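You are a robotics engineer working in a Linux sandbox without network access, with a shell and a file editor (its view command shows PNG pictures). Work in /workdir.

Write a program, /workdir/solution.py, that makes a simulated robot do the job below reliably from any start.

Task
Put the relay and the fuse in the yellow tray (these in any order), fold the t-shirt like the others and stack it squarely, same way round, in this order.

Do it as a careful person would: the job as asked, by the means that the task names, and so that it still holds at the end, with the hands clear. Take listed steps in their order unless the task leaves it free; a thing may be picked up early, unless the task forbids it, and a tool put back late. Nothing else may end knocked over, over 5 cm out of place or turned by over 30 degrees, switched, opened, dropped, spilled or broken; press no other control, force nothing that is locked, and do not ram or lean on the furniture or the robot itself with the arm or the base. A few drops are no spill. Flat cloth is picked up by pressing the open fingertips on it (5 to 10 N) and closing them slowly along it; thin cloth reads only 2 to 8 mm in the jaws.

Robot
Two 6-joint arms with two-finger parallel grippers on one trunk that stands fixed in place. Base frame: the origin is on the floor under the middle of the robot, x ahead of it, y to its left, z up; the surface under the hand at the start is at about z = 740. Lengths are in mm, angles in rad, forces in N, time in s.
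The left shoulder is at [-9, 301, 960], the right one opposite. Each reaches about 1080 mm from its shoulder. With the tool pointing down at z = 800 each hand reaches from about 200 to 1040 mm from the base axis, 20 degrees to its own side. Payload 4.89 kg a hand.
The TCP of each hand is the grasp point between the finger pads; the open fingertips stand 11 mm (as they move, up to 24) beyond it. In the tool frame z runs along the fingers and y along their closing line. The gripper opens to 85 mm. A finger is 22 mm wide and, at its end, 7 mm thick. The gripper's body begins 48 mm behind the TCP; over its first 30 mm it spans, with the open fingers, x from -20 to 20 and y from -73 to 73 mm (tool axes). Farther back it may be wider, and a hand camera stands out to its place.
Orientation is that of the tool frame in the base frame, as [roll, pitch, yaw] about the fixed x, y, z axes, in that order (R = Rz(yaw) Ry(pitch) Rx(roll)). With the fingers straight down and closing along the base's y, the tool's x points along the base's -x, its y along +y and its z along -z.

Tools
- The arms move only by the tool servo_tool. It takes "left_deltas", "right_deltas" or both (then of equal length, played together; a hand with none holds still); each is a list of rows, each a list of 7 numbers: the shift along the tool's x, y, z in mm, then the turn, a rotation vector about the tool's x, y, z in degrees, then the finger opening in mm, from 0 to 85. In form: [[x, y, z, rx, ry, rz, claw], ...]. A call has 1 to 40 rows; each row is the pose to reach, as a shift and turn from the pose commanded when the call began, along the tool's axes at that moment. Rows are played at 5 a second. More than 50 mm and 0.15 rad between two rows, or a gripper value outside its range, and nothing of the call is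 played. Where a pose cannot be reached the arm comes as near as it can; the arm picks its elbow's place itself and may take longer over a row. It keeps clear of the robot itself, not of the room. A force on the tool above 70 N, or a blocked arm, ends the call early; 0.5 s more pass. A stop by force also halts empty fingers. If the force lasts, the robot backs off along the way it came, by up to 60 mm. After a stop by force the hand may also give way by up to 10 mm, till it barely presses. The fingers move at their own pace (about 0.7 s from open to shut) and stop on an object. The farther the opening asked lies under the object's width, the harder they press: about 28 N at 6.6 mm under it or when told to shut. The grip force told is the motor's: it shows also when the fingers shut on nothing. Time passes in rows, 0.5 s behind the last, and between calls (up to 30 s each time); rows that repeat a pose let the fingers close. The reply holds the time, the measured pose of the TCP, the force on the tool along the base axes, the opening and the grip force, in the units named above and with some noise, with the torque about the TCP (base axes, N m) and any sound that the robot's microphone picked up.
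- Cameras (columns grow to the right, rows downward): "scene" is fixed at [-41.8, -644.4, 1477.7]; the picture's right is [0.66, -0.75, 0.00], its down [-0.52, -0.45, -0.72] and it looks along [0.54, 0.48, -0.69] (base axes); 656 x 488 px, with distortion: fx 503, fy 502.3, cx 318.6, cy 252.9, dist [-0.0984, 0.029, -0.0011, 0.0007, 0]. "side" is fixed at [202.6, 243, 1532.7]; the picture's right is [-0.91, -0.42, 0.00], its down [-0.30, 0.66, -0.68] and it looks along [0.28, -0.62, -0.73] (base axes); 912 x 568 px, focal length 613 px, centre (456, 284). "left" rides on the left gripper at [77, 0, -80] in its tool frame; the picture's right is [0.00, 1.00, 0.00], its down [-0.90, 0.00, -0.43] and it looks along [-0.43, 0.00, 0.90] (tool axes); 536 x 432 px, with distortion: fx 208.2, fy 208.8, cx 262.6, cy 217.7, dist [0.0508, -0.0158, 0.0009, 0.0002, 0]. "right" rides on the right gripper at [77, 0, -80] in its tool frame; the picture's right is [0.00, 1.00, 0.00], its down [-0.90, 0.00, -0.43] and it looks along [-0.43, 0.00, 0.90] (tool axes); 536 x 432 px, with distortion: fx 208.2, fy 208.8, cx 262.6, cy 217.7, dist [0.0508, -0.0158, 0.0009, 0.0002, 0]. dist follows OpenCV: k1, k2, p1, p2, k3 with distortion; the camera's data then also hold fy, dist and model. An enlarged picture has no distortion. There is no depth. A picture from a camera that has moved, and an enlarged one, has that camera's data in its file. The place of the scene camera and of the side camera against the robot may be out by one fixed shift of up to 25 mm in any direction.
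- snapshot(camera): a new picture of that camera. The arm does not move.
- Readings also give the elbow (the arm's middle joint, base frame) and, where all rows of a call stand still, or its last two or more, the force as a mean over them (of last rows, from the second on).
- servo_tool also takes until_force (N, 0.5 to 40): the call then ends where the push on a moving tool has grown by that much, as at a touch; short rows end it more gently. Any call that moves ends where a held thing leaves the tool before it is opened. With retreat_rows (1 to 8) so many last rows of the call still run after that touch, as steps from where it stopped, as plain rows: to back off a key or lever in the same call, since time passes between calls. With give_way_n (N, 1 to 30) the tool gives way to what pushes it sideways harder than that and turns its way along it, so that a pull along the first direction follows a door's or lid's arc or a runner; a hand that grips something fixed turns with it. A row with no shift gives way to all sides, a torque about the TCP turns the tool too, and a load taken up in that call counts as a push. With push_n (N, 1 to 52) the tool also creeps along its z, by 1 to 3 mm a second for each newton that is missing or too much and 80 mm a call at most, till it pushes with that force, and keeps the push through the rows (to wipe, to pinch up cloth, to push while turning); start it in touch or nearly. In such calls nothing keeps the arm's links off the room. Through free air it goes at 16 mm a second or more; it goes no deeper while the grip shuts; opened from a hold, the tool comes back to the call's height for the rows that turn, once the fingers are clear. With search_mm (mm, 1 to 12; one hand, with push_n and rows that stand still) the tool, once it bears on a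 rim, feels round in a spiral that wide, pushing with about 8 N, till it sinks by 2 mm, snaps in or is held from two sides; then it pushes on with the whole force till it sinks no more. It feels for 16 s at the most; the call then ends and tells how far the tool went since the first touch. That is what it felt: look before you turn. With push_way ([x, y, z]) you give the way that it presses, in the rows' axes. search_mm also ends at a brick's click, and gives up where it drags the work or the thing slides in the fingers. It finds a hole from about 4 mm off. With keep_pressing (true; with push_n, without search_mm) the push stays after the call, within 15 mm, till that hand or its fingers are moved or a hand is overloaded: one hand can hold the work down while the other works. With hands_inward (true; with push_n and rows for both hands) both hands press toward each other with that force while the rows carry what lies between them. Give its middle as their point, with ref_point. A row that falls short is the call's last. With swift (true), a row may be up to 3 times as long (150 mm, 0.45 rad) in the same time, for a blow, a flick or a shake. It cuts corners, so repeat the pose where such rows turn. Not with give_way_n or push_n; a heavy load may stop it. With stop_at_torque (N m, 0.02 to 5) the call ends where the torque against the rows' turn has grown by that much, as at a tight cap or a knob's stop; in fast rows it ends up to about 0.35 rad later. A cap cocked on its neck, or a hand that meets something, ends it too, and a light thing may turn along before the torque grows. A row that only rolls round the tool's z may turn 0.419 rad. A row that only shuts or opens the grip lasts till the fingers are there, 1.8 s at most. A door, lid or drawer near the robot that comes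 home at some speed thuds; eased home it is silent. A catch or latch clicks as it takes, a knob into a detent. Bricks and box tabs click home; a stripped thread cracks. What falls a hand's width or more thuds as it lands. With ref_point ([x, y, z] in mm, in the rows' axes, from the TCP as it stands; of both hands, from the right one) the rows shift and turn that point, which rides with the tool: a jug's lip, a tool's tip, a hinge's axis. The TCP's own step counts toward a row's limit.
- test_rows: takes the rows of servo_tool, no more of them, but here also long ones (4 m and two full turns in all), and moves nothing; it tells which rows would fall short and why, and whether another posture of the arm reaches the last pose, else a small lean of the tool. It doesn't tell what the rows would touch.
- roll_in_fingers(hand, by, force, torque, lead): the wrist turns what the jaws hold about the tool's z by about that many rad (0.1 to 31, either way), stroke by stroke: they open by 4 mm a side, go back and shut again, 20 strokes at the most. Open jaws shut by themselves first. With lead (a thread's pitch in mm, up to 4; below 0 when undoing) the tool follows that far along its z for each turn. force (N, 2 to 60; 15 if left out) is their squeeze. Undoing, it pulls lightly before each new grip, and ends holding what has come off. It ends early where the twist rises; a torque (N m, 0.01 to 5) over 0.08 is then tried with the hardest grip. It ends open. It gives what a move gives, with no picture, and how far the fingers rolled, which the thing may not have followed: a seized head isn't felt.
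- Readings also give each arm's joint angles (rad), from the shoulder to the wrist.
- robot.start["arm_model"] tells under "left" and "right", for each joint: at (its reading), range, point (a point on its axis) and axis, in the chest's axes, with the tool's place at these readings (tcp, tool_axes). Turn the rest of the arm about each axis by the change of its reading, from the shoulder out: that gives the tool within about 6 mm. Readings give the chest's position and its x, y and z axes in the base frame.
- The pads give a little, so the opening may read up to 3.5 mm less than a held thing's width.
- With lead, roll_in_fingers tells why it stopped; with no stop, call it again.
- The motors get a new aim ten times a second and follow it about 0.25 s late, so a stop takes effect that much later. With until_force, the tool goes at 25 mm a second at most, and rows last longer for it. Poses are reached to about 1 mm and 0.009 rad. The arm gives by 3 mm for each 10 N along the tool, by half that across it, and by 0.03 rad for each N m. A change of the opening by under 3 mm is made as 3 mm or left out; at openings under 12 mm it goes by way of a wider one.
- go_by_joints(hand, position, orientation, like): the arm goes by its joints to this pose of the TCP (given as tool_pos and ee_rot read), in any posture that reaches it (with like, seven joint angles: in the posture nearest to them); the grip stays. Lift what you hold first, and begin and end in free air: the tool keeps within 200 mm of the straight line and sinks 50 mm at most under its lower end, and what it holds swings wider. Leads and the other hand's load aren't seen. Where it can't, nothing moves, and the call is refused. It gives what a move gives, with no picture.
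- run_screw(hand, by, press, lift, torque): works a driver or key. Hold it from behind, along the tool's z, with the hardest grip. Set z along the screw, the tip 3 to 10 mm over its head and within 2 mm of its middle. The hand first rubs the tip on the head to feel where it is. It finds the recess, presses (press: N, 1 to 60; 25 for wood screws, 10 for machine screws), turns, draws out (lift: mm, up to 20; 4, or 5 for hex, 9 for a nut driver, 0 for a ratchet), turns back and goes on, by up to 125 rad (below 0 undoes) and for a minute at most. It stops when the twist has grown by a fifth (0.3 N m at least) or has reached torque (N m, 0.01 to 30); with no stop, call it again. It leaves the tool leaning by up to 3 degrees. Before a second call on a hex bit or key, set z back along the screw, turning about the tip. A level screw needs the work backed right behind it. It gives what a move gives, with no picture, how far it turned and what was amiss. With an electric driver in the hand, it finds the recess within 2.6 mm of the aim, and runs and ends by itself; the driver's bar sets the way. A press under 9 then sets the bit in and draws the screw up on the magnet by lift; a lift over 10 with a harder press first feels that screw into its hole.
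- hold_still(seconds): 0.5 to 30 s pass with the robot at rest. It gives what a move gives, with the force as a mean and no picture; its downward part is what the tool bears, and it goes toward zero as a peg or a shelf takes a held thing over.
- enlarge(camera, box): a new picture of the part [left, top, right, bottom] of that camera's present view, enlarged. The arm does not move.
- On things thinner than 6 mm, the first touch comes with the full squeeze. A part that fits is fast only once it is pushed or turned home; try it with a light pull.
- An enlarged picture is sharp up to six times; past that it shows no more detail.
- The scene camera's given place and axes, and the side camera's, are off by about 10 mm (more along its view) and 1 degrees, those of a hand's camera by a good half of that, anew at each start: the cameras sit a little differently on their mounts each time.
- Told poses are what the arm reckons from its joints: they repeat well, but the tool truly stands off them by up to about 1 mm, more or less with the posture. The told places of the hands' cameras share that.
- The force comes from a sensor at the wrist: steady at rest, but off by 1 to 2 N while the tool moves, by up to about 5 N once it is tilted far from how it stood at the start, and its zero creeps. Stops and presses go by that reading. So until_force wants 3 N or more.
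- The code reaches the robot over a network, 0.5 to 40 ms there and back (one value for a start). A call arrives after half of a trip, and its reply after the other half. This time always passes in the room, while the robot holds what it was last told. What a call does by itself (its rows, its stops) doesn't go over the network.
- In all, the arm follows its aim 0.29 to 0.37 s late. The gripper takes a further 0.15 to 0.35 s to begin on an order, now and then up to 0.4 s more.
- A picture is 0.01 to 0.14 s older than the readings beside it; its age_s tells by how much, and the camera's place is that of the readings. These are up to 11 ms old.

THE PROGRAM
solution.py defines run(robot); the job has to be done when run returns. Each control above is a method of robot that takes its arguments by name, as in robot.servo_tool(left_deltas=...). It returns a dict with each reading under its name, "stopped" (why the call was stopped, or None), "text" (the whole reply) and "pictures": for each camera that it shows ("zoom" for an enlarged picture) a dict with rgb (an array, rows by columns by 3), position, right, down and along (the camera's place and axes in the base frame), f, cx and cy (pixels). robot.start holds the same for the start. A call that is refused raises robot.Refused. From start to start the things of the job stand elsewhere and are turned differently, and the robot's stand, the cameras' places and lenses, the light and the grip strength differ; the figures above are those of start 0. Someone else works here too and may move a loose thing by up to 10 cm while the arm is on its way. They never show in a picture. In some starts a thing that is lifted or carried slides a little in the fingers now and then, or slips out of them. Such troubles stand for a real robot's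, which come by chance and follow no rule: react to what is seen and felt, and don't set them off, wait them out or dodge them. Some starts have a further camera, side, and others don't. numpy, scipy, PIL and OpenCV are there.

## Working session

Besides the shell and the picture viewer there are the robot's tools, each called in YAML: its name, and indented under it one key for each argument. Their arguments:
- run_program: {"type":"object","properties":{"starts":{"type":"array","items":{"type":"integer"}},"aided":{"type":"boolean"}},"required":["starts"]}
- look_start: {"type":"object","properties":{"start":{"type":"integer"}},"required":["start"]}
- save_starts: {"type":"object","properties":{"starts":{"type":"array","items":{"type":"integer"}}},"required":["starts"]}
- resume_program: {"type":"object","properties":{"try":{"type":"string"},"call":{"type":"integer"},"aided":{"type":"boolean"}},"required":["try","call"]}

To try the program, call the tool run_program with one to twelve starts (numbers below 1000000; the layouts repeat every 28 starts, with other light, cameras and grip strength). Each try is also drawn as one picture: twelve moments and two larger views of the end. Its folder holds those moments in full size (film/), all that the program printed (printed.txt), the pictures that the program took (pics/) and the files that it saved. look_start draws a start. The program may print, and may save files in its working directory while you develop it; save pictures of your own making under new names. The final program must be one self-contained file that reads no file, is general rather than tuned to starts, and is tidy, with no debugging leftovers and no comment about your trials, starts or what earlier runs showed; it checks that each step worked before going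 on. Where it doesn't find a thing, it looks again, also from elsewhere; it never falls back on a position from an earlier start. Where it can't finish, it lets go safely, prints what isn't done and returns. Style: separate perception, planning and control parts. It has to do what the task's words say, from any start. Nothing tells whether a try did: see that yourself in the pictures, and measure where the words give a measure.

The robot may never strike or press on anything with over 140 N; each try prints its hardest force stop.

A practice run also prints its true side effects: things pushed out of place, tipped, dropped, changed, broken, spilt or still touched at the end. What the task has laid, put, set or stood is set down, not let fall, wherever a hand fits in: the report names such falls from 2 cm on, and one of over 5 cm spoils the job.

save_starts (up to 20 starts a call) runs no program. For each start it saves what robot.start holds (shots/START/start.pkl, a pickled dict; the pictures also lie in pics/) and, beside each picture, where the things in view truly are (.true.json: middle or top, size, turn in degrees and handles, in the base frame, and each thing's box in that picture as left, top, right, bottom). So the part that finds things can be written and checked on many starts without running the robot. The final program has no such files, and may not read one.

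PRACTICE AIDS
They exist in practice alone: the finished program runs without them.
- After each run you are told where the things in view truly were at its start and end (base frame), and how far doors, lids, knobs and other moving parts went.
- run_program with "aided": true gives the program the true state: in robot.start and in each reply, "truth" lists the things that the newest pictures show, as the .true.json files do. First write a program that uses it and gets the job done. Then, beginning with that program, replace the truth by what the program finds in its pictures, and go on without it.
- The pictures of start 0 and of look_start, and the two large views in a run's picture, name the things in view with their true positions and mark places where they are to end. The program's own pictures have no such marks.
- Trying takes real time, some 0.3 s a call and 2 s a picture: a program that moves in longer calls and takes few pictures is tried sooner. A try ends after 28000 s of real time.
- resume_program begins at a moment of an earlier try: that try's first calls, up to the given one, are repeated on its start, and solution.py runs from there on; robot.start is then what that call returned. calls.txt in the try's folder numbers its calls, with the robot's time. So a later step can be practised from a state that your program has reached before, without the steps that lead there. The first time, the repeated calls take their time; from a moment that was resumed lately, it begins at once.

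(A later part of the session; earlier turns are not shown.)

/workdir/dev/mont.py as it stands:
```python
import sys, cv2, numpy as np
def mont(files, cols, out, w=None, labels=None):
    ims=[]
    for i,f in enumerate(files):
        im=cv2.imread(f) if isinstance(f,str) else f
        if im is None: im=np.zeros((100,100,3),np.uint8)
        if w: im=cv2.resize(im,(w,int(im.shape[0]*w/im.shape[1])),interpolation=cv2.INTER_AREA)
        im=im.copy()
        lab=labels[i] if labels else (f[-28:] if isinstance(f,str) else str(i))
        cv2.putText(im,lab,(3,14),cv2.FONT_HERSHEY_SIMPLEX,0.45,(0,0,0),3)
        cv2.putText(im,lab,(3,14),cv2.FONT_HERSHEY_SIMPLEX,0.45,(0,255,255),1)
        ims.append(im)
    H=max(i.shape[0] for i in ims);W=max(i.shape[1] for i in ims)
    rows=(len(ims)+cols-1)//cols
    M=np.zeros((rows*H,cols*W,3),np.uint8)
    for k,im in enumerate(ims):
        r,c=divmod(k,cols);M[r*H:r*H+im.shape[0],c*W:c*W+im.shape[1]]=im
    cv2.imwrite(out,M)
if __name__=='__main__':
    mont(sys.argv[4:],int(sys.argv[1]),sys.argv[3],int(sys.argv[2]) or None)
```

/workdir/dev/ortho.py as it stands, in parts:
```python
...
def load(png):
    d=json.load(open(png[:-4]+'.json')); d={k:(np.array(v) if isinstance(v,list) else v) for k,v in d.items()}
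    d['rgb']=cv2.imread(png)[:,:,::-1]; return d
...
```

```bash
cd /workdir; cat sim/cloth.py; cat sim/lab.py sim/tx.py
```

```text
import numpy as np
from jit import Jit
J = Jit(); MV, MT, MC = 3000, 6000, 60000
P = J.array('P', 'v', MV); Q = J.array('Q', 'v', MV); U = J.array('U', 'v', MV); FB = J.array('FB', 'v', MV); RP = J.array('RP', 'v', MV)
E = J.array('E', 'i', 3 * MT, 2); EL = J.array('EL', 'f', 3 * MT, 3)
BI = J.array('BI', 'i', 3 * MT, 4); BK = J.array('BK', 'v', 3 * MT)
T = J.array('T', 'i', MT, 3); CI = J.array('CI', 'i', MC, 4); CS = J.array('CS', 'f', MC)
HEAD = J.array('HEAD', 'i', 32768); NXT = J.array('NXT', 'i', MV); CELL = J.array('CELL', 'i', MV)
SP = J.array('SP', 'v', 64); SV = J.array('SV', 'v', 64); SR = J.array('SR', 'f', 64); SI = J.array('SI', 'i', 4000, 4); SB = J.array('SB', 'v', 4000)
AI = J.array('AI', 'i', 200, 3); AB = J.array('AB', 'v', 200); AP = J.array('AP', 'v', 200); AV = J.array('AV', 'v', 200); AF = J.array('AF', 'v', 200)
BX = J.array('BX', 'v', 6, 5); BT = J.array('BT', 'i', 6); NEAR = J.array('NEAR', 'i', MV)
N = J.array('N', 'i', 16); F = J.array('F', 'f', 16)
DT = 0.0004
J.const.update(NV=0, NE=1, NB=2, NT=3, NC=4, NS=5, NSC=6, NA=7, NBX=8, DT=DT, H=2.6, MUC=0, DRAG=1, TAU=2, VMAX=3, QD=4)
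NV, NE, NB, NT, NC, NS, NSC, NA, NBX = range(9); MUC, DRAG, TAU, VMAX, QD = range(5)
@J.macro
def key(i, j, k): return (i & 31) + ((j & 31) << 5) + ((k & 31) << 10)
@J.kernel
def broad():
    vm = 0.0
    for i in range(N[NV]): HEAD[CELL[i]] = -1
    for i in range(N[NV]):
        p = P[i] * 0.03125
        k = key(int(X(p)), int(Y(p)), int(Z(p)))
        CELL[i] = k; NXT[i] = HEAD[k]; HEAD[k] = i
        vm = max(vm, dot(U[i], U[i]))
    F[VMAX] = sqrt(vm)
    mg = (min(sqrt(vm), 1500.0) * 0.004 + 4.0) * vec(1, 1, 1)
    n = 0; m = 0
    for t in range(N[NT]):
        a = T[t, 0]; b = T[t, 1]; c = T[t, 2]
        pa = P[a]; pb = P[b]; pc = P[c]
        lo = min(min(pa, pb), pc) - mg; hi = max(max(pa, pb), pc) + mg
        e1 = pb - pa; e2 = pc - pa; nn = cross(e1, e2); ia = rcp(dot(nn, nn) + 0.001); nu = nn * sqrt(ia)
        g1 = cross(e2, nn) * ia; g2 = cross(nn, e1) * ia; ut = (U[a] + U[b] + U[c]) * 0.3333
        for i in range(int(X(lo) * 0.03125), int(X(hi) * 0.03125) + 1):
            for j in range(int(Y(lo) * 0.03125), int(Y(hi) * 0.03125) + 1):
                for k in range(int(Z(lo) * 0.03125), int(Z(hi) * 0.03125) + 1):
                    w = HEAD[key(i, j, k)]
                    while w >= 0:
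                        v = w; w = NXT[w]
                        p = P[v]; o = max(lo - p, p - hi) ; o = max(o, 0.0)
                        if dot(o, o) > 0.0 or v == a or v == b or v == c: continue
                        r = p - pa; d = dot(r, nu); ur = U[v] - ut
                        if abs(d) > H + 1.0 + abs(dot(ur, nu)) * 0.006: continue
                        b1 = dot(r, g1); b2 = dot(r, g2)
                        if min(min(b1, b2), 1.0 - b1 - b2) < -0.06 - sqrt(dot(ur, ur)) * 0.0002: continue
                        if n < 59000:
                            CI[n, 0] = v; CI[n, 1] = a; CI[n, 2] = b; CI[n, 3] = c
                            CS[n] = 1.0
                            if d < 0.0: CS[n] = -1.0
                            n += 1
        for s in range(N[NS]):
            r = SP[s] - pa; rr = SR[s] + 45.0
            if dot(r, r) > rr * rr: continue
            b1 = dot(r, g1); b2 = dot(r, g2); b0 = 1.0 - b1 - b2
            if b1 < 0.0: b1 = 0.0; b2 = min(max(dot(r, e2) / dot(e2, e2), 0.0), 1.0)
            elif b2 < 0.0: b2 = 0.0; b1 = min(max(dot(r, e1) / dot(e1, e1), 0.0), 1.0)
            elif b0 < 0.0:
                o = e2 - e1; b2 = min(max(dot(r - e1, o) / dot(o, o), 0.0), 1.0); b1 = 1.0 - b2
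            o = r - e1 * b1 - e2 * b2; rr = SR[s] + 4.0
            if dot(o, o) < rr * rr and m < 3990 and NEAR[a] + NEAR[b] + NEAR[c] == 0:
                SI[m, 0] = s; SI[m, 1] = a; SI[m, 2] = b; SI[m, 3] = c
                SB[m] = vec(1, 0, 0) * (1.0 - b1 - b2) + vec(0, 1, 0) * b1 + vec(0, 0, 1) * b2; m += 1
    N[NC] = n; N[NSC] = m
@J.kernel
def forces():
    tau = F[TAU]
    for i in range(N[NV]):
        RP[i] = P[i] + U[i] * tau
        FB[i] = vec(0, 0, -9810) - U[i] * F[DRAG]
    for i in range(N[NB]):
        a = BI[i, 0]; b = BI[i, 1]; c = BI[i, 2]; d = BI[i, 3]; k = BK[i]
        pa = RP[a]; cv = (RP[b] - pa) * Y(k) + (RP[c] - pa) * Z(k) + (RP[d] - pa) * W(k)
        FB[a] -= cv * X(k); FB[b] -= cv * Y(k); FB[c] -= cv * Z(k); FB[d] -= cv * W(k)
@J.kernel
def sub():
    for i in range(N[NV]):
        p = P[i]; Q[i] = p; P[i] = p + (U[i] + FB[i] * DT) * DT
    for i in range(N[NS]): SP[i] += SV[i] * DT
    for i in range(N[NE]):
        a = E[i, 0]; b = E[i, 1]; pa = P[a]; pb = P[b]; d = pb - pa
        s = 1.0 - EL[i, 0] / sqrt(dot(d, d) + 0.0001)
        d = d * (max(s, 0.0) * EL[i, 1] + min(s, 0.0) * EL[i, 2]); P[a] = pa + d; P[b] = pb - d
    for i in range(N[NA]):
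        a = AI[i, 0]; b = AI[i, 1]; c = AI[i, 2]; w = AB[i]; AP[i] += AV[i] * DT
        d = (AP[i] - P[a] * X(w) - P[b] * Y(w) - P[c] * Z(w)) * 0.5 / dot(w, w)
        P[a] += d * X(w); P[b] += d * Y(w); P[c] += d * Z(w); AF[i] += d
    for i in range(N[NSC]):
        k = SI[i, 0]; a = SI[i, 1]; b = SI[i, 2]; c = SI[i, 3]; w = SB[i]
        p = P[a] * X(w) + P[b] * Y(w) + P[c] * Z(w); d = p - SP[k]; l = sqrt(dot(d, d) + 0.0001); pen = min(SR[k] - l, 0.3)
        if pen <= 0.0: continue
        n = d / l; r = p - Q[a] * X(w) - Q[b] * Y(w) - Q[c] * Z(w) - SV[k] * DT; r -= n * dot(r, n)
        d = (n * pen - r * min(1.0, 0.4 * pen * rsqrt(dot(r, r) + 1e-12))) * 0.5 / dot(w, w)
        P[a] += d * X(w); P[b] += d * Y(w); P[c] += d * Z(w)
    mu = F[MUC]
    for i in range(N[NC]):
        v = CI[i, 0]; a = CI[i, 1]; b = CI[i, 2]; c = CI[i, 3]
        pa = P[a]; pb = P[b]; pc = P[c]; p = P[v]; e1 = pb - pa; e2 = pc - pa; nn = cross(e1, e2); il = rsqrt(dot(nn, nn) + 0.001)
        r = p - pa; n = nn * il * CS[i]; pen = H - dot(r, n)
        if pen <= 0.0: continue
        il = il * il; b1 = dot(r, cross(e2, nn)) * il; b2 = dot(r, cross(nn, e1)) * il; b0 = 1.0 - b1 - b2
        if min(min(b0, b1), b2) < -0.03: continue
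        pen = min(pen, 0.05)
        r = p - Q[v] - (pa - Q[a]) * b0 - (pb - Q[b]) * b1 - (pc - Q[c]) * b2; r -= n * dot(r, n)
        d = (n * pen - r * min(1.0, mu * pen * rsqrt(dot(r, r) + 1e-14))) * rcp(1.0 + b0 * b0 + b1 * b1 + b2 * b2)
        P[v] = p + d; P[a] = pa - d * b0; P[b] = pb - d * b1; P[c] = pc - d * b2
    for k in range(N[NBX]):
        cen = BX[k, 0]; ax = BX[k, 1]; ay = BX[k, 2]; hs = BX[k, 3]; rad = X(BX[k, 4]); mu = Y(BX[k, 4]); top = Z(cen) + Z(hs) + rad
        for i in range(N[NV]):
            p = P[i]
            if Z(p) > top: continue
            r = p - cen; x = dot(r, ax); y = dot(r, ay)
            d = r - ax * min(max(x, -X(hs)), X(hs)) - ay * min(max(y, -Y(hs)), Y(hs)) - vec(0, 0, 1) * min(max(Z(r), -Z(hs)), Z(hs))
            l = sqrt(dot(d, d) + 1e-12); pen = rad - l
            if pen <= 0.0: continue
            n = d / l; r = p - Q[i]; r -= n * dot(r, n); BT[k] += 1
            P[i] = p + n * pen - r * min(1.0, mu * pen * rsqrt(dot(r, r) + 1e-14))
    for i in range(N[NV]): U[i] = (P[i] - Q[i]) * (1.0 / DT)
@J.kernel
def step20ms():
    for i in range(5):
        broad()
        for j in range(5):
            forces()
            for k in range(2): sub()
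ORIGIN = np.array([600., -250., 740.])
PATTERN = dict(w=238., length=660., shoulder=590., pit=380., tip=(371., 489.), low=(286., 363.), neck=85., drop=(85., 22.))
def pattern(h=25., w=230., length=600., shoulder=570., pit=385., tip=None, low=None, neck=85., drop=(75., 20.)):
    """two panels sewn along sides, sleeves and shoulders; returns uv, layer(+1 front,-1 back,0 seam), tris, tri layer"""
    nu = 2 * round(w / h); n1 = round(pit / h); n2 = round((shoulder - pit) / h); ns = max(2, round((tip[0] - w) / h * 1.1))
    ids = {}; uv = []; lay = []; tris = []; tl = []; quads = []
    us = np.linspace(-w, w, nu + 1); neck = abs(us[np.argmin(abs(us - neck))])
    for L in (1, -1):
        def vid(i, j):
            a = abs(i - nu // 2) - nu // 2; sg = np.sign(i - nu // 2); t = (j - n1) / n2
            if a <= 0:
                u = us[i]; top = length - (abs(u) - neck) / (w - neck) * (length - shoulder) if abs(u) >= neck else length - drop[L < 0] * np.sqrt(1 - (u / neck) ** 2) ** 1.3
                p = (u, j / n1 * pit if j <= n1 else pit + t * (top - pit)); seam = (a == 0 and j <= n1) or (j == n1 + n2 and abs(u) >= neck - 1e-6)
            else:
                q = (1 - a / ns) * np.array([w, pit + t * (shoulder - pit)]) + a / ns * ((1 - t) * np.array(low) + t * np.array(tip)); p = (sg * q[0], q[1]); seam = j in (n1, n1 + n2)
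            k = (i, j, 0 if seam else L)
            if k not in ids: ids[k] = len(uv); uv.append(p); lay.append(k[2])
            return ids[k]
        for i in range(-ns, nu + ns):
            for j in range(0 if 0 <= i < nu else n1, n1 + n2):
                a, b, c, d = vid(i, j), vid(i + 1, j), vid(i + 1, j + 1), vid(i, j + 1); quads.append((a, b, c, d))
                tt = [(a, b, c), (a, c, d)] if (i + j) % 2 else [(a, b, d), (b, c, d)]
                if any(all(lay[x] == 0 for x in t) for t in tt): tt = [(a, b, d), (b, c, d)] if (i + j) % 2 else [(a, b, c), (a, c, d)]
                tris += tt; tl += [L, L]
    return np.array(uv), np.array(lay), np.array(tris), np.array(tl), np.array(quads)
class Cloth:
    def __init__(s, Lg=22., shear=.05, comp=.1, mu_c=.5, drag=.7, tau=.0015, h=25., pat=None):
        s.pat = pat or PATTERN
        s.uv, s.lay, s.tri, s.tl, quads = pattern(h, **s.pat); n = s.n = len(s.uv); uv = s.uv
        side = {tuple(sorted((q[i], q[(i + 1) % 4]))) for q in quads for i in range(4)}
        em = {}
        for t, L in zip(s.tri, s.tl):
            for i in range(3): em.setdefault(tuple(sorted((t[i], t[(i + 1) % 3]))), []).append((t[(i + 2) % 3], L))
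        ed = list(em); np.random.RandomState(0).shuffle(ed); e = np.array(ed); st = np.array([k in side for k in ed])
        E[:len(e)] = e; EL[:len(e), 0] = np.linalg.norm(uv[e[:, 0]] - uv[e[:, 1]], axis=1); EL[:len(e), 1] = np.where(st, .5, .5 * shear); EL[:len(e), 2] = np.where(st, .5 * comp, .5 * min(comp, shear))
        cr = lambda a, b: abs(a[0] * b[1] - a[1] * b[0]); cot = lambda a, b: a @ b / cr(a, b)
        area = sum(cr(uv[t[1]] - uv[t[0]], uv[t[2]] - uv[t[0]]) / 2 for t in s.tri); nb = 0
        for (a, b) in ed:
            o = em[a, b]
            if len(o) != 2 or o[0][1] != o[1][1]: continue
            c, d = o[0][0], o[1][0]; e0 = uv[b] - uv[a]; e1, e2, e3, e4 = uv[c] - uv[a], uv[d] - uv[a], uv[c] - uv[b], uv[d] - uv[b]
            c1, c2, c3, c4 = cot(e0, e1), cot(e0, e2), cot(-e0, e3), cot(-e0, e4); A = (cr(e0, e1) + cr(e0, e2)) / 2
            BI[nb] = a, b, c, d; BK[nb] = np.array([c3 + c4, c1 + c2, -c1 - c3, -c2 - c4]) * np.sqrt(9810 * Lg ** 3 / (area / n) / A); BK[nb] *= min(1, 290 / np.linalg.norm(BK[nb])); nb += 1
        T[:len(s.tri)] = s.tri; N[:] = 0; N[NV], N[NE], N[NB], N[NT] = n, len(e), nb, len(s.tri); HEAD[:] = -1; CELL[:] = 0; NEAR[:] = 0
        F[MUC], F[DRAG], F[TAU] = mu_c, drag, tau; U[:] = 0; P[:] = 0
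        near = lambda p, L=None: int(np.argmin(np.linalg.norm(uv - p, axis=1) + (0 if L is None else 1e3 * (s.lay != L))))
        w, tip = s.pat['w'], s.pat['tip']; s.near = near
        s.corners = [near((-w, 0)), near((w, 0)), near((-tip[0], tip[1])), near(tip)]; s.neck = near((0, 2000), -1); s.neck = near((0, s.pat['length']), -1)
    @property
    def x(s): return P[:s.n, :3] + ORIGIN
    def set(s, x): P[:s.n, :3] = x - ORIGIN; U[:] = 0
    def flat(s, hem, yaw, up=True):
        a = np.radians(yaw); v = np.array([np.cos(a), np.sin(a), 0]); sg = 1 if up else -1; u = sg * np.array([v[1], -v[0], 0])
        s.set(np.array([*hem, 743.5]) + s.uv[:, :1] * u + s.uv[:, 1:] * v + np.outer(s.lay * sg * 1.4, [0, 0, 1]))
def box(k, cen, size, yaw, rad, mu):
    a = np.radians(yaw); BX[k] = 0; BX[k, 0, :3] = np.array(cen) - ORIGIN; BX[k, 1, :2] = np.cos(a), np.sin(a); BX[k, 2, :2] = -np.sin(a), np.cos(a)
    BX[k, 3, :3] = np.array(size) / 2 - rad; BX[k, 4, :2] = rad + 1.3, mu; N[NBX] = max(N[NBX], k + 1)
RV = J.array('RV', 'v', 12000); RA = J.array('RA', 'v', 12000); RB = J.array('RB', 'v', 12000); RT = J.array('RT', 'i', 20000, 3); RN = J.array('RN', 'i', 4)
ZB = J.array('ZB', 'f', 600000); IA = J.array('IA', 'v', 600000); IB = J.array('IB', 'v', 600000)
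@J.kernel
def raster():
    w = RN[1]
    for t in range(RN[0]):
        a = RT[t, 0]; b = RT[t, 1]; c = RT[t, 2]; pa = RV[a]; pb = RV[b]; pc = RV[c]
        lo = min(min(pa, pb), pc); hi = max(max(pa, pb), pc); e1 = pb - pa; e2 = pc - pa; det = X(e1) * Y(e2) - X(e2) * Y(e1)
        if Z(lo) <= 0.0 or abs(det) < 1e-6: continue
        det = 1.0 / det
        for y in range(max(int(Y(lo)), 0), min(int(Y(hi)) + 1, RN[2])):
            for x in range(max(int(X(lo)), 0), min(int(X(hi)) + 1, w)):
                dx = x - X(pa); dy = y - Y(pa); b1 = (dx * Y(e2) - dy * X(e2)) * det; b2 = (dy * X(e1) - dx * Y(e1)) * det; b0 = 1.0 - b1 - b2
                if min(min(b0, b1), b2) < -1e-4: continue
                b0 *= Z(pa); b1 *= Z(pb); b2 *= Z(pc); z = b0 + b1 + b2; k = y * w + x
                if z > ZB[k]:
                    ZB[k] = z; IA[k] = (RA[a] * b0 + RA[b] * b1 + RA[c] * b2) / z; IB[k] = (RB[a] * b0 + RB[b] * b1 + RB[c] * b2) / z
"""cloth-level experiments with ideal pinches"""
import os; os.environ['OPENBLAS_NUM_THREADS']='1'
import numpy as np, cv2, world, cloth as C, multiprocessing as mp
from world import V, Rz, norm, Z
cv2.setNumThreads(1)
class Lab(world.World):
    def __init__(s, **k):
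        super().__init__(6, None, heap=-1, **k); s.pile=[450,-680,0]; C.box(1,(450,-680,729),(372,286,100),0,12,k.get('mu',.6)*1.2); s.held={}; s.fr=[]
        for h in s.h.values(): h.p=V(300,np.sign(h.p[1])*700,1300)
        for t in s.things.values(): t['p'][:2]=s.tray[:2]
    def meshes(s,skip=None):
        h,s.h=s.h,{}; M=super().meshes(); s.h=h; return M
    def grab(s,n,xy,r=17,top=None):
        x=s.c.x; d=norm(x[:,:2]-xy,axis=1); i=np.where(d<max(r,d.min()+6))[0]
        c=V(*xy,x[i,2].min()); s.held[n]=dict(i=i,off=x[i]-c,p=c,yaw=0)
    def drop(s,*ns):
        for n in ns or list(s.held): del s.held[n]
    def step(s,goal={}):
        k=0
        for n,h in s.held.items():
            p,yaw=goal.get(n,(h['p'],h['yaw'])); a=h['off']@Rz(h['yaw']).T+h['p']; b=h['off']@Rz(yaw).T+p
            for j,i in enumerate(h['i']): C.AI[k]=(i,(i+1)%s.c.n,(i+2)%s.c.n); C.AB[k,:3]=1,0,0; C.AP[k,:3]=a[j]-C.ORIGIN; C.AV[k,:3]=(b[j]-a[j])/.02; k+=1
            h['p'],h['yaw']=p,yaw
        C.N[C.NA]=k; C.N[C.NS]=0; C.step20ms()
    def rest(s,t=.6):
        for _ in range(int(t/.02)): s.step()
    def go(s,speed=200,**ways):
        W={n:np.array([[*s.held[n]['p'],s.held[n]['yaw']]]+[[*w,s.held[n]['yaw']][:4] for w in ws],float) for n,ws in ways.items()}
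        L=np.r_[0,np.cumsum(np.max([norm(np.diff(w[:,:3],axis=0),axis=1) for w in W.values()],0)+1e-3)]; m=int((L[-1]/speed+.4)/.02); t=(np.arange(m)+.5)*.02; pace=np.minimum(1,np.minimum(t,t[::-1])/.4)
        for u in np.cumsum(pace)/pace.sum()*L[-1]:
            g={n:np.array([np.interp(u,L,c) for c in w.T]) for n,w in W.items()}; s.step({n:(v[:3],v[3]) for n,v in g.items()})
    def shot(s,tag='',side=False):
        c=s.c.x.mean(0); c[2]=760
        im=s.view(c+V(-330,-420,330),c+V(0,0,20),380,300,260) if side else s.view(c+V(-1,0,900),c,430,300,260,V(1,0,0))
        cv2.putText(im,tag,(3,12),0,.4,(0,0,0),1); s.fr.append(im)
    def packet(s,cen,yaw,up=True,half=140,chest=366):
        u,v=s.c.uv.T; z=-s.c.lay*1.4
        def fold(a,z,at,r):
            t=(a-at+r)/r; rr=r-z; th=np.clip(t,0,np.pi)
            return np.where(t<0,a,at-r+rr*np.sin(th)-np.maximum(t-np.pi,0)*r),np.where(t<0,z,r-rr*np.cos(th))
        u1,z1=fold(u,z,half,4); u2,z2=fold(-u,z,half,7); u=np.where(u>0,u1,-u2); z=np.where(s.c.uv[:,0]>0,z1,z2)
        L=s.c.pat['length']; v,z=fold(L-v,z,chest,20); v=chest/2-v
        p=np.c_[v,u,z] if not up else np.c_[v,-u,43-z]
        s.c.set(p@Rz(yaw).T+V(*cen,745)); s.rest(1.2)
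    def mat(s,u,v): return s.c.x[s.c.near((u,v))]
    def corner(s,dx,dy,yaw=0):
        x=s.c.x; return x[np.argmax(x[:,:2]@(Rz(yaw)@V(dx,dy,0))[:2]),:2]
def _one(a):
    f,k=a; s=Lab(**k); f(s); s.rest(); v=s.verdict(); s.shot(f.__name__); s.shot(str(v['edges']),True); return s.fr,f"{f.__name__} {k} {[(a,v[a]) for a in ('edges','top','fill','front','neck')]}"
def main(fs,ks,out='/workdir/view/a.jpg'):
    with mp.Pool(2,maxtasksperchild=1) as p: R=p.map(_one,[(f,k) for f in fs for k in ks],1)
    n=max(len(r[0]) for r in R); cv2.imwrite(out,np.vstack([np.hstack(r[0]+[r[0][0]*0]*(n-len(r[0]))) for r in R])[...,::-1]); [print(r[1]) for r in R]
from lab import *
import sys
Y=-200
def arc(p,q,h,z1=752):
    return [(*(p+(q-p)*(1-np.cos(a))/2),744+h*np.sin(a)+(z1-744)*a/np.pi) for a in np.linspace(0,np.pi,9)[1:]]
def carry(s,p,q,k=.7): s.grab('r',p); s.go(260,r=arc(p,q,k*norm(p-q)/2)); s.drop(); s.rest(.3)
def outer(s,a0,a1,g,x0):
    x=s.c.x; m=(x[:,0]>x0+a0)&(x[:,0]<x0+a1); return x[m][np.argmax(g*x[m,1]),:2]
def shoulders(s,b=132,a=38):
    s.c.flat((210,Y),0,True); s.rest(.2); s.grab('l',V(870-a,Y+b)); s.grab('r',V(870-a,Y-b))
    go=lambda sp,W: s.go(sp,l=[(x,Y+b,z) for x,z in W],r=[(x,Y-b,z) for x,z in W])
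    go(450,[(800,1100),(840,1420)]); s.rest(.6); s.shot('',1); go(380,[(720,1290),(280,800),(215,756)]); s.drop(); s.rest(.4); s.shot(); return 215-a
def hem(s,c=25,x1=1060):
    s.c.flat((420,Y),0,True); s.rest(.2); b=222; s.grab('l',V(420+c,Y+b)); s.grab('r',V(420+c,Y-b))
    go=lambda sp,W: s.go(sp,l=[(x,Y+b,z) for x,z in W],r=[(x,Y-b,z) for x,z in W])
    go(450,[(470,1100),(270,1400)]); s.rest(.6); s.shot('',1); go(380,[(400,1270),(800,830),(870,756)]); s.drop(); s.rest(.4); s.shot(); return 870+c-660
def flaps(s,x0,parts):
    for g in (1,-1):
        for a0,a1,f in parts:
            x=s.c.x; 
            if a1>600: m=x[:,0]>x0+a0; p=x[m][np.argmax(g*x[m,1]+x[m,0]),:2]-V(20,g*15)
            else: p=outer(s,a0,a1,g,x0)-V(0,g*15)
            if g*(p[1]-Y)>f+5: carry(s,p,V(p[0],Y+g*2*f-(p[1]-Y)))
    s.shot()
def cross(s,x0,b=118,a=38):
    s.grab('l',V(x0+a,Y+b)); s.grab('r',V(x0+a,Y-b)); R=372-a; F=x0+60
    go=lambda sp,W: s.go(sp,l=[(x,Y+b,z) for x,z in W],r=[(x,Y-b,z) for x,z in W])
    go(260,[(x0+a+30,850),(F,744+R)]); s.shot('',1); go(260,[(F+R*np.sin(t),760+(R-16)*np.cos(t)*(1-.2*np.sin(2*t))) for t in np.linspace(0,np.pi/2,8)[1:]]); s.drop(); s.rest(.4); s.pile=[F+186,Y,0]
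def A(s): x0=shoulders(s); flaps(s,x0,[(560,700,130)]); cross(s,x0)
def B(s): x0=shoulders(s); flaps(s,x0,[(200,380,138),(560,700,130)]); cross(s,x0)
def H(s): x0=hem(s); flaps(s,x0,[(0,330,140),(560,700,130)]); cross(s,x0)
if __name__=='__main__': main([globals()[n] for n in sys.argv[1].split(',')],[dict(Lg=L,h=20.) for L in eval(sys.argv[2])])
```

```bash
cd /workdir; ls runs/010_start24 runs/010_start24/pics | grep -v json | head -80; cat runs/010_start24/log.txt | head -70; sed -n 160,182p sim/world.py | cut -c1-600
```

```text
runs/010_start24:
calls.txt
film
film.png
log.txt
pics
printed.txt
solution.py

runs/010_start24/pics:
000_left.png
000_right.png
000_scene.png
000_side.png
003_right.png
008_left.png
010_left.png
013_left.png
015_left.png
023_right.png
024_side.png
027_right.png
028_scene.png
030_right.png
035_side.png
036_scene.png
041_left.png
042_right.png
044_left.png
045_right.png
051_side.png
052_scene.png
057_left.png
058_right.png
060_left.png
061_right.png
067_side.png
068_scene.png
075_left.png
076_right.png
082_side.png
083_scene.png
     [[586, -269, 795], [508, -314, 741], [562, -273, 741], [622, -401, 741]] [ 594. -319.  744.] top 873.0 open 0.13
     [[586, -269, 795], [508, -314, 741], [562, -273, 741], [622, -401, 741]] [ 594. -319.  744.] top 872.0 open 0.13
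[t=4.5 real=26] down: L [470, 115, 1150] F[-0.1, 0.0, 0.2] g85.1 R [624, -251, 850] F[0.0, -0.4, 1.2] g59.9
[t=8.7 real=123] pinched: L [470, 115, 1150] F[0.1, 0.1, 0.0] g85.1 R [624, -252, 858] F[0.2, -0.7, 0.7] g3.6
[t=11.8 real=210] hung: L [389, -16, 1060] F[1.8, 0.1, -1.8] g85.1 R [600, -186, 1691] F[2.3, 0.2, -2.7] g3.6
     [[629, -190, 1509], [608, -273, 1263], [573, -130, 1059], [701, -180, 1306]] [ 639. -161. 1173.] top 1696.0 open 0.08
     [[629, -185, 1508], [632, -275, 1265], [566, -164, 1057], [700, -171, 1306]] [ 634. -152. 1172.] top 1696.0 open 0.07
     [[627, -187, 1508], [613, -266, 1261], [565, -138, 1058], [696, -189, 1305]] [ 636. -156. 1172.] top 1696.0 open 0.07
     [[628, -188, 1509], [617, -274, 1263], [580, -158, 1056], [698, -183, 1305]] [ 639. -161. 1172.] top 1696.0 open 0.07
[t=21.9 real=341] caught: L [570, -151, 1074] F[3.1, -0.2, -2.5] g3.6 R [600, -186, 1690] F[2.7, 0.6, -3.1] g3.6
[t=31.2 real=520] hung: L [531, -305, 1562] F[4.1, -1.0, -4.0] g3.6 R [450, -495, 1300] F[0.2, -0.4, 0.8] g85.1
     [[471, -393, 837], [518, -248, 1069], [529, -303, 1552], [612, -372, 933]] [ 535. -259. 1260.] top 1587.0 open 0.08
[t=34.1 real=572] tip laid: L [530, 25, 1180] F[-0.2, 0.1, -0.1] g3.6 R [450, -495, 1300] F[-0.4, -0.6, 0.6] g85.1
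     [[491, -382, 742], [512, -30, 741], [525, 31, 1182], [606, -301, 747]] [550.  15. 830.] top 1201.0 open 0.21
     [[491, -382, 742], [512, -30, 741], [525, 31, 1182], [606, -301, 747]] [553.  19. 830.] top 1201.0 open 0.21
[t=38.7 real=648] down: L [530, 24, 1180] F[-0.1, -0.2, -0.4] g3.6 R [494, -360, 764] F[-2.3, 0.2, 9.8] g50.0
[t=43.2 real=707] pinched: L [530, 25, 1180] F[0.2, -0.6, -0.3] g3.6 R [494, -360, 768] F[-0.8, -0.3, 6.8] g4.3
corners 2 0
[t=45.8 real=747] stretched: L [816, 120, 1255] F[1.0, -0.4, -1.1] g3.6 R [815, -550, 1253] F[0.6, 0.8, -0.4] g4.3
     [[839, -587, 1241], [816, -310, 921], [810, 126, 1254], [861, -414, 844]] [865. -50. 944.] top 1278.0 open 0.18
[t=48.9 real=794] draped: L [305, 119, 776] F[0.6, -0.9, 0.3] g3.6 R [305, -550, 814] F[0.9, -0.6, 0.6] g4.0
[t=51.8 real=835] released: L [280, 119, 870] F[-0.1, -0.2, -0.2] g44.8 R [280, -550, 908] F[0.0, -1.1, 0.6] g44.8
[t=53.9 real=843] look: L [460, -45, 1181] F[0.1, 0.0, 0.2] g84.1 R [461, -386, 1180] F[0.2, -0.9, 1.0] g84.1
     [[320, -563, 815], [588, -317, 749], [289, 118, 753], [711, -426, 750]] [621. -58. 742.] top 817.0 open 0.56
try sleeves
     [[320, -563, 815], [588, -317, 749], [289, 118, 753], [711, -426, 750]] [621. -58. 742.] top 817.0 open 0.56
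[t=57.3 real=863] down: L [342, 70, 765] F[-0.6, 0.2, 7.1] g46.1 R [678, -363, 764] F[-1.5, -0.4, 5.6] g45.5
[t=66.4 real=1017] pinched: L [343, 69, 768] F[0.7, -1.4, 4.1] g5.2 R [678, -363, 767] F[-0.4, 0.6, 1.9] g3.2
[t=69.3 real=1059] stretched: L [815, 47, 1344] F[1.5, -0.2, -1.5] g4.9 R [815, -477, 1344] F[0.8, 1.0, 0.4] g3.2
     [[855, -427, 784], [875, 34, 844], [845, 54, 1275], [841, -506, 1283]] [ 887. -217. 1193.] top 1341.0 open 0.17
[t=72.7 real=1103] draped: L [295, 46, 776] F[1.0, 0.0, 0.6] g4.9 R [295, -477, 814] F[0.4, -0.5, 0.6] g3.2
[t=75.3 real=1125] released: L [270, 46, 870] F[0.0, -0.3, 0.4] g44.8 R [270, -477, 909] F[-0.1, -1.1, 0.4] g45.2
[t=77.2 real=1128] look: L [460, -45, 1181] F[0.1, -0.1, 0.7] g85.1 R [460, -385, 1180] F[-0.2, -0.9, 0.7] g85.1
     [[742, -438, 742], [744, 40, 743], [274, 103, 753], [313, -506, 766]] [ 434. -221.  746.] top 774.0 open 0.72
frame [(-238, 18), (238, -18), (335, 446), (-276, 451), (0, 310)]
try hem
hem 478.0041840821061
     [[742, -438, 742], [744, 40, 743], [274, 103, 753], [313, -506, 766]] [ 434. -221.  746.] top 774.0 open 0.72
[t=80.7 real=1146] down: L [726, 8, 765] F[0.5, 0.0, 3.6] g44.8 R [725, -406, 765] F[-0.8, -0.6, 6.1] g44.8
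[t=85.1 real=1193] pinched: L [727, 8, 768] F[-1.0, -1.7, 1.0] g3.6 R [725, -405, 767] F[0.1, 0.0, 3.0] g4.3
[t=88.0 real=1222] stretched: L [815, -17, 1394] F[2.4, -0.2, -2.2] g3.6 R [815, -413, 1394] F[1.0, 0.2, -0.6] g4.0
     [[856, -415, 1373], [851, -10, 1386], [856, -31, 841], [862, -456, 868]] [ 785. -250.  742.] top 1405.0 open 0.14
[t=91.8 real=1263] draped: L [240, -18, 776] F[0.7, -0.3, 1.9] g3.6 R [240, -412, 775] F[1.1, -1.1, 0.9] g4.0
[t=94.4 real=1285] released: L [215, -18, 870] F[0.4, 0.1, -0.1] g45.2 R [215, -412, 870] F[0.2, -1.0, 0.2] g45.2
no: a move was cut short: out of reach
try sleeves
no: a move was cut short: stopped in row 9 (right hand): the force on the tool passed its limit at 70 N (the readings are from after the stop); the commanded pose is now the measured one
try side
     [[254, -406, 753], [259, 9, 755], [728, 46, 749], [689, -408, 759]] [ 782. -246.  746.] top 778.0 open 0.78
[t=100.7 real=1297] down: L [834, -38, 762] F[-3.1, -0.2, 8.8] g45.5 R [832, -428, 762] F[-1.8, 0.1, 6.5] g45.2
[t=104.3 real=1302] pinched: L [834, -38, 764] F[-1.1, -1.3, 5.3] g0.0 R [832, -428, 764] F[0.1, 0.3, 4.1] g0.0
[t=106.8 real=1305] stretched: L [822, -27, 1399] F[3.0, 0.2, -1.9] g0.0 R [833, -404, 1401] F[1.1, 0.7, -0.2] g0.0
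     [[254, -406, 753], [259, 9, 755], [728, 46, 749], [689, -408, 759]] [ 782. -246.  746.] top 778.0 open 0.78
    def test_rows(s, **k): return dict(text='every row is in reach')
    def servo_tool(s, left_deltas=None, right_deltas=None, swift=False, until_force=None, push_n=None, retreat_rows=0):
        s.enter(); a0 = s.aim(); rows = {n: np.array(d, float) for n, d in (('left', left_deltas), ('right', right_deltas)) if d is not None}; m = {len(d) for d in rows.values()}
        if len(m) != 1 or not 1 <= min(m) <= 40: raise Refused('rows')
        way = [a0]; text = ''; k = 3 if swift else 1
        for i in range(min(m)):
            w = dict(a0)
            for n, d in rows.items():
                p, R, _ = a0[n]; w[n] = (p + R @ d[i, :3], R @ Rot.from_rotvec(d[i, 3:6], degrees=True).as_matrix(), d[i, 6]); rv = Rot.from_matrix(way[-1][n][1].T @ w[n][1]).as_rotvec()
                if norm(w[n][0] - way[-1][n][0]) > 50 * k or norm(rv) > .15 * k or not 0 <= d[i, 6] <= 85: raise Refused(f'step {n} {i} {norm(w[n][0] - way[-1][n][0])} {norm(rv)}')
                why = arm(n, *w[n][:2])['why']
                if why and not text: text = f'{n} hand out of reach: {why}'; s.note(f'SHORT {n} {why} {w[n][0].round()}'); good = i
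            way.append(w)
        if text: way = way[:good + 1]
        f0 = {n: h.F + Z * h.press for n, h in s.h.items()}; stopped = None; q = [a0] * 9
        for a, b in zip(way, way[1:] + [way[-1]]):
            dur = .2 if a is not b else .5
            if until_force: dur = max(dur, max(norm(a[n][0] - b[n][0]) for n in a) / 25)
            if a is not b and all(norm(a[n][0] - b[n][0]) < .01 for n in a): dur = max(dur, min(1.8, max(abs(s.h[n].g - b[n][2]) / 120 + .6 * (abs(a[n][2] - b[n][2]) > 1) for n in a)))
            st = int(round(dur / .02)); rv = {n: Rot.from_matrix(a[n][1].T @ b[n][1]).as_rotvec() for n in a}
            for j in range(1, st + 1):
                t = j / st; q.append({n: (a[n][0] + t * (b[n][0] - a[n][0]), a[n][1] @ Rot.from_rotvec(t * rv[n]).as_matrix(), b[n][2]) for n in a}); s.tick(q.pop(0))
                df = max(norm(h.F + Z * h.press - f0[n]) for n, h in s.h.items() if n in rows)
```

```bash
cd /workdir; P=runs/010_start24/pics; python3 dev/mont.py 4 1800 view/a.jpg $P/000_scene.png $P/024_side.png $P/027_right.png $P/028_scene.png $P/035_side.png $P/041_left.png $P/042_right.png $P/051_side.png $P/057_left.png $P/058_right.png $P/075_left.png $P/076_right.png; grep -n "def truth" -A8 sim/world.py | cut -c1-500; grep -n "def reply" -A8 sim/world.py | cut -c1-400
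```

```text
151:    def truth(s):
152-        x = s.c.x; return [dict(name='orange t-shirt', centre=x.mean(0).round().tolist(), top_z=x[:, 2].max(), own_corners=x[s.c.corners].round().tolist(), neck=x[s.c.neck].round().tolist()), dict(name='yellow tray', centre=[*s.tray[:2], 755], yaw=s.tray[2])] + [dict(name=n, centre=t['p'].tolist(), yaw=np.degrees(np.arctan2(t['R'][1, 0], t['R'][0, 0]))) for n, t in s.things.items()]
153-    def aim(s): return {n: (h.ap if hasattr(h, 'ap') else h.cp.copy(), h.aR if hasattr(h, 'aR') else h.R, h.ga) for n, h in s.h.items()}
154-    def idle(s, t):
155-        a = s.aim()
156-        for _ in range(int(round(t / .02))): s.tick(a)
157-    def enter(s): s.calls += 1; s.idle(min(time.process_time() - s.cpu, 30) + .02)
158-    def leave(s, o): s.cpu = time.process_time(); return o
159-    def hold_still(s, seconds): s.enter(); s.idle(seconds + .5); return s.leave(s.reply())
145:    def reply(s, stopped=None, text=''):
146-        o = dict(clock=round(s.t, 1), stopped=stopped, text=text)
147-        for n, h in s.h.items():
148-            o.update({n + '_tool_pos': h.p.round(1).tolist(), n + '_ee_rot': Rot.from_matrix(h.R).as_euler('xyz').round(3).tolist(), n + '_contact_force': (h.F + Z * h.press + s.rng.randn(3) * .3).round(1).tolist(), n + '_moment': [0., 0., 0.], n + '_finger_gap': round(h.g, 1), n + '_grip_force': 20. if h.g > h.gc + .5 or h.gc < 1 else 0., n + '_elbow': arm(n, h.p, h.R)['elbow'].tolist()})
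149-        if s.aided: o['truth'] = s.truth()
150-        return o
151-    def truth(s):
152-        x = s.c.x; return [dict(name='orange t-shirt', centre=x.mean(0).round().tolist(), top_z=x[:, 2].max(), own_corners=x[s.c.corners].round().tolist(), neck=x[s.c.neck].round().tolist()), dict(name='yellow tray', centre=[*s.tray[:2], 755], yaw=s.tray[2])] + [dict(name=n, centre=t['p'].tolist(), yaw=np.degrees(np.arctan2(t['R'][1, 0], t['R'][0, 0]))) for n, t in s.things.items()]
153-    def aim(s): return {n: (h.ap if hasattr(h, 'ap') else h.cp.copy(), h.aR if hasattr(h, 'aR') else h.R, h.ga) for n, h in s.h.items()}
```

View /workdir/view/a.jpg

```text
read_image /workdir/view/a.jpg failed: ret.returncode=1, ret.stderr=b'convert: the picture is 7200x4350 pixels; each side may be at most 4096\n'
```

```bash
cd /workdir; P=runs/010_start24/pics; python3 dev/mont.py 4 460 view/a.jpg $P/000_scene.png $P/024_side.png $P/027_right.png $P/028_scene.png $P/035_side.png $P/041_left.png $P/042_right.png $P/051_side.png $P/057_left.png $P/058_right.png $P/075_left.png $P/076_right.png; grep -h "own_corners" -r shots/24/pics/*scene*.true.json | head -c 1500; python3 -c "
import json
L=json.load(open('sim/layouts.json'))
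for k,v in L.items(): print(k,v['near'],v['y0'],[round(x) for x in v['tray']],[round(x) for x in v['heap']],[round(x) for x in v['pile']])"
```

```text
{"time_s": 0.0, "things": [{"name": "relay", "centre": [269.0, 185.0, 758.0], "size": [28.0, 22.0, 36.0], "yaw": -145.0, "tilt": 0, "foot_top_z": [740.0, 776.0], "box": [431, 376, 459, 408]}, {"name": "yellow tray", "top": [490.0, 205.0, 744.0], "size": [120.0, 160.0], "yaw": -90.0}, {"name": "fuse", "centre": [319.0, 136.0, 765.0], "size": [22.0, 22.0, 50.0], "yaw": -176.0, "tilt": 0, "foot_top_z": [740.0, 790.0], "box": [406, 345, 422, 375]}, {"name": "orange t-shirt", "centre": [588.0, -281.0, 785.0], "corners": [[454.0, -369.0, 742.0], [671.0, -401.0, 741.0], [667.0, -215.0, 830.0], [504.0, -209.0, 741.0]], "top_z": 873.0, "own_corners": [[586.0, -269.0, 795.0], [508.0, -314.0, 741.0], [562.0, -273.0, 741.0], [622.0, -401.0, 741.0]], "lies_open": 0.13, "neck": [594.0, -319.0, 744.0], "box": [273, 165, 381, 242]}, {"name": "wire reel", "centre": [800.0, 235.0, 763.0], "size": [72.0, 72.0, 46.0], "yaw": -90.0, "tilt": 0, "foot_top_z": [740.0, 786.0], "box": [79, 317, 132, 370]}, {"name": "yellow tray", "centre": [490.0, 205.0, 755.0], "size": [130.0, 170.0, 30.0], "yaw": -90.0, "tilt": 0, "foot_top_z": [740.0, 770.0], "box": [227, 330, 358, 422]}, {"name": "link knob", "centre": [532.0, 580.0, 830.0], "handles": [[532.0, 580.0, 835.0]], "moves": "turns", "axis": [0.0, 0.0, -1.0], "pivot": [532.0, 580.0, 820.0], "now": -45.0, "shut_open": [-45.0, 45.0]}, {"name": "black plug", "centre": [415.0, 443.0, 746.0], "size": [13.0, 13.0, 48.0], "yaw": -90.0, "tilt": 90, "foot_top_z"0 240 -45 [539, -43, -90] [533, -529] [531, -853, 1]
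1 240 -45 [540, -44, -90] [562, -547] [491, -885, -6]
2 490 205 [787, 203, -90] [885, -199] [709, -665, -3]
3 590 255 [888, 255, -90] [956, -98] [815, -667, -3]
4 290 205 [476, 185, -84] [611, -171] [569, -700, 1]
5 240 355 [412, 225, -134] [618, -68] [485, -541, 9]
6 190 205 [492, 204, -91] [570, -234] [380, -680, 0]
7 390 205 [690, 201, -90] [754, -235] [668, -633, -2]
8 390 505 [549, 427, -92] [746, 93] [623, -372, -6]
9 540 255 [744, 166, -174] [826, -227] [821, -646, 4]
10 390 -195 [688, -196, -90] [752, -612] [636, -1019, -8]
11 490 -195 [785, -196, -90] [860, -689] [764, -1036, 6]
12 490 255 [789, 256, -90] [878, -174] [737, -548, -15]
13 490 355 [608, 403, -173] [840, -154] [767, -449, 4]
14 440 255 [553, 296, -61] [833, -137] [658, -562, -1]
15 190 105 [491, 106, -90] [493, -345] [421, -745, -4]
16 390 205 [690, 205, -90] [716, -181] [649, -675, 6]
17 440 255 [735, 253, -90] [727, -170] [689, -593, 3]
18 290 205 [591, 205, -90] [687, -250] [563, -693, -4]
19 390 305 [686, 306, -90] [779, -174] [673, -500, 0]
20 190 205 [490, 204, -90] [530, -185] [469, -712, 3]
21 490 205 [793, 204, -90] [849, -161] [761, -716, 3]
22 240 255 [537, 253, -90] [590, -113] [503, -576, 1]
23 390 205 [688, 204, -90] [697, -220] [652, -599, -7]
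24 190 205.0 [490, 205, -90] [588, -281] [435, -715, 0]
25 190 105.0 [490, 105, -90] [517, -272] [462, -753, -11]
26 190 305.0 [490, 305, -90] [561, -129] [428, -547, 1]
27 440 179.0 [580, 179, -5] [798, -227] [686, -702, 0]
```

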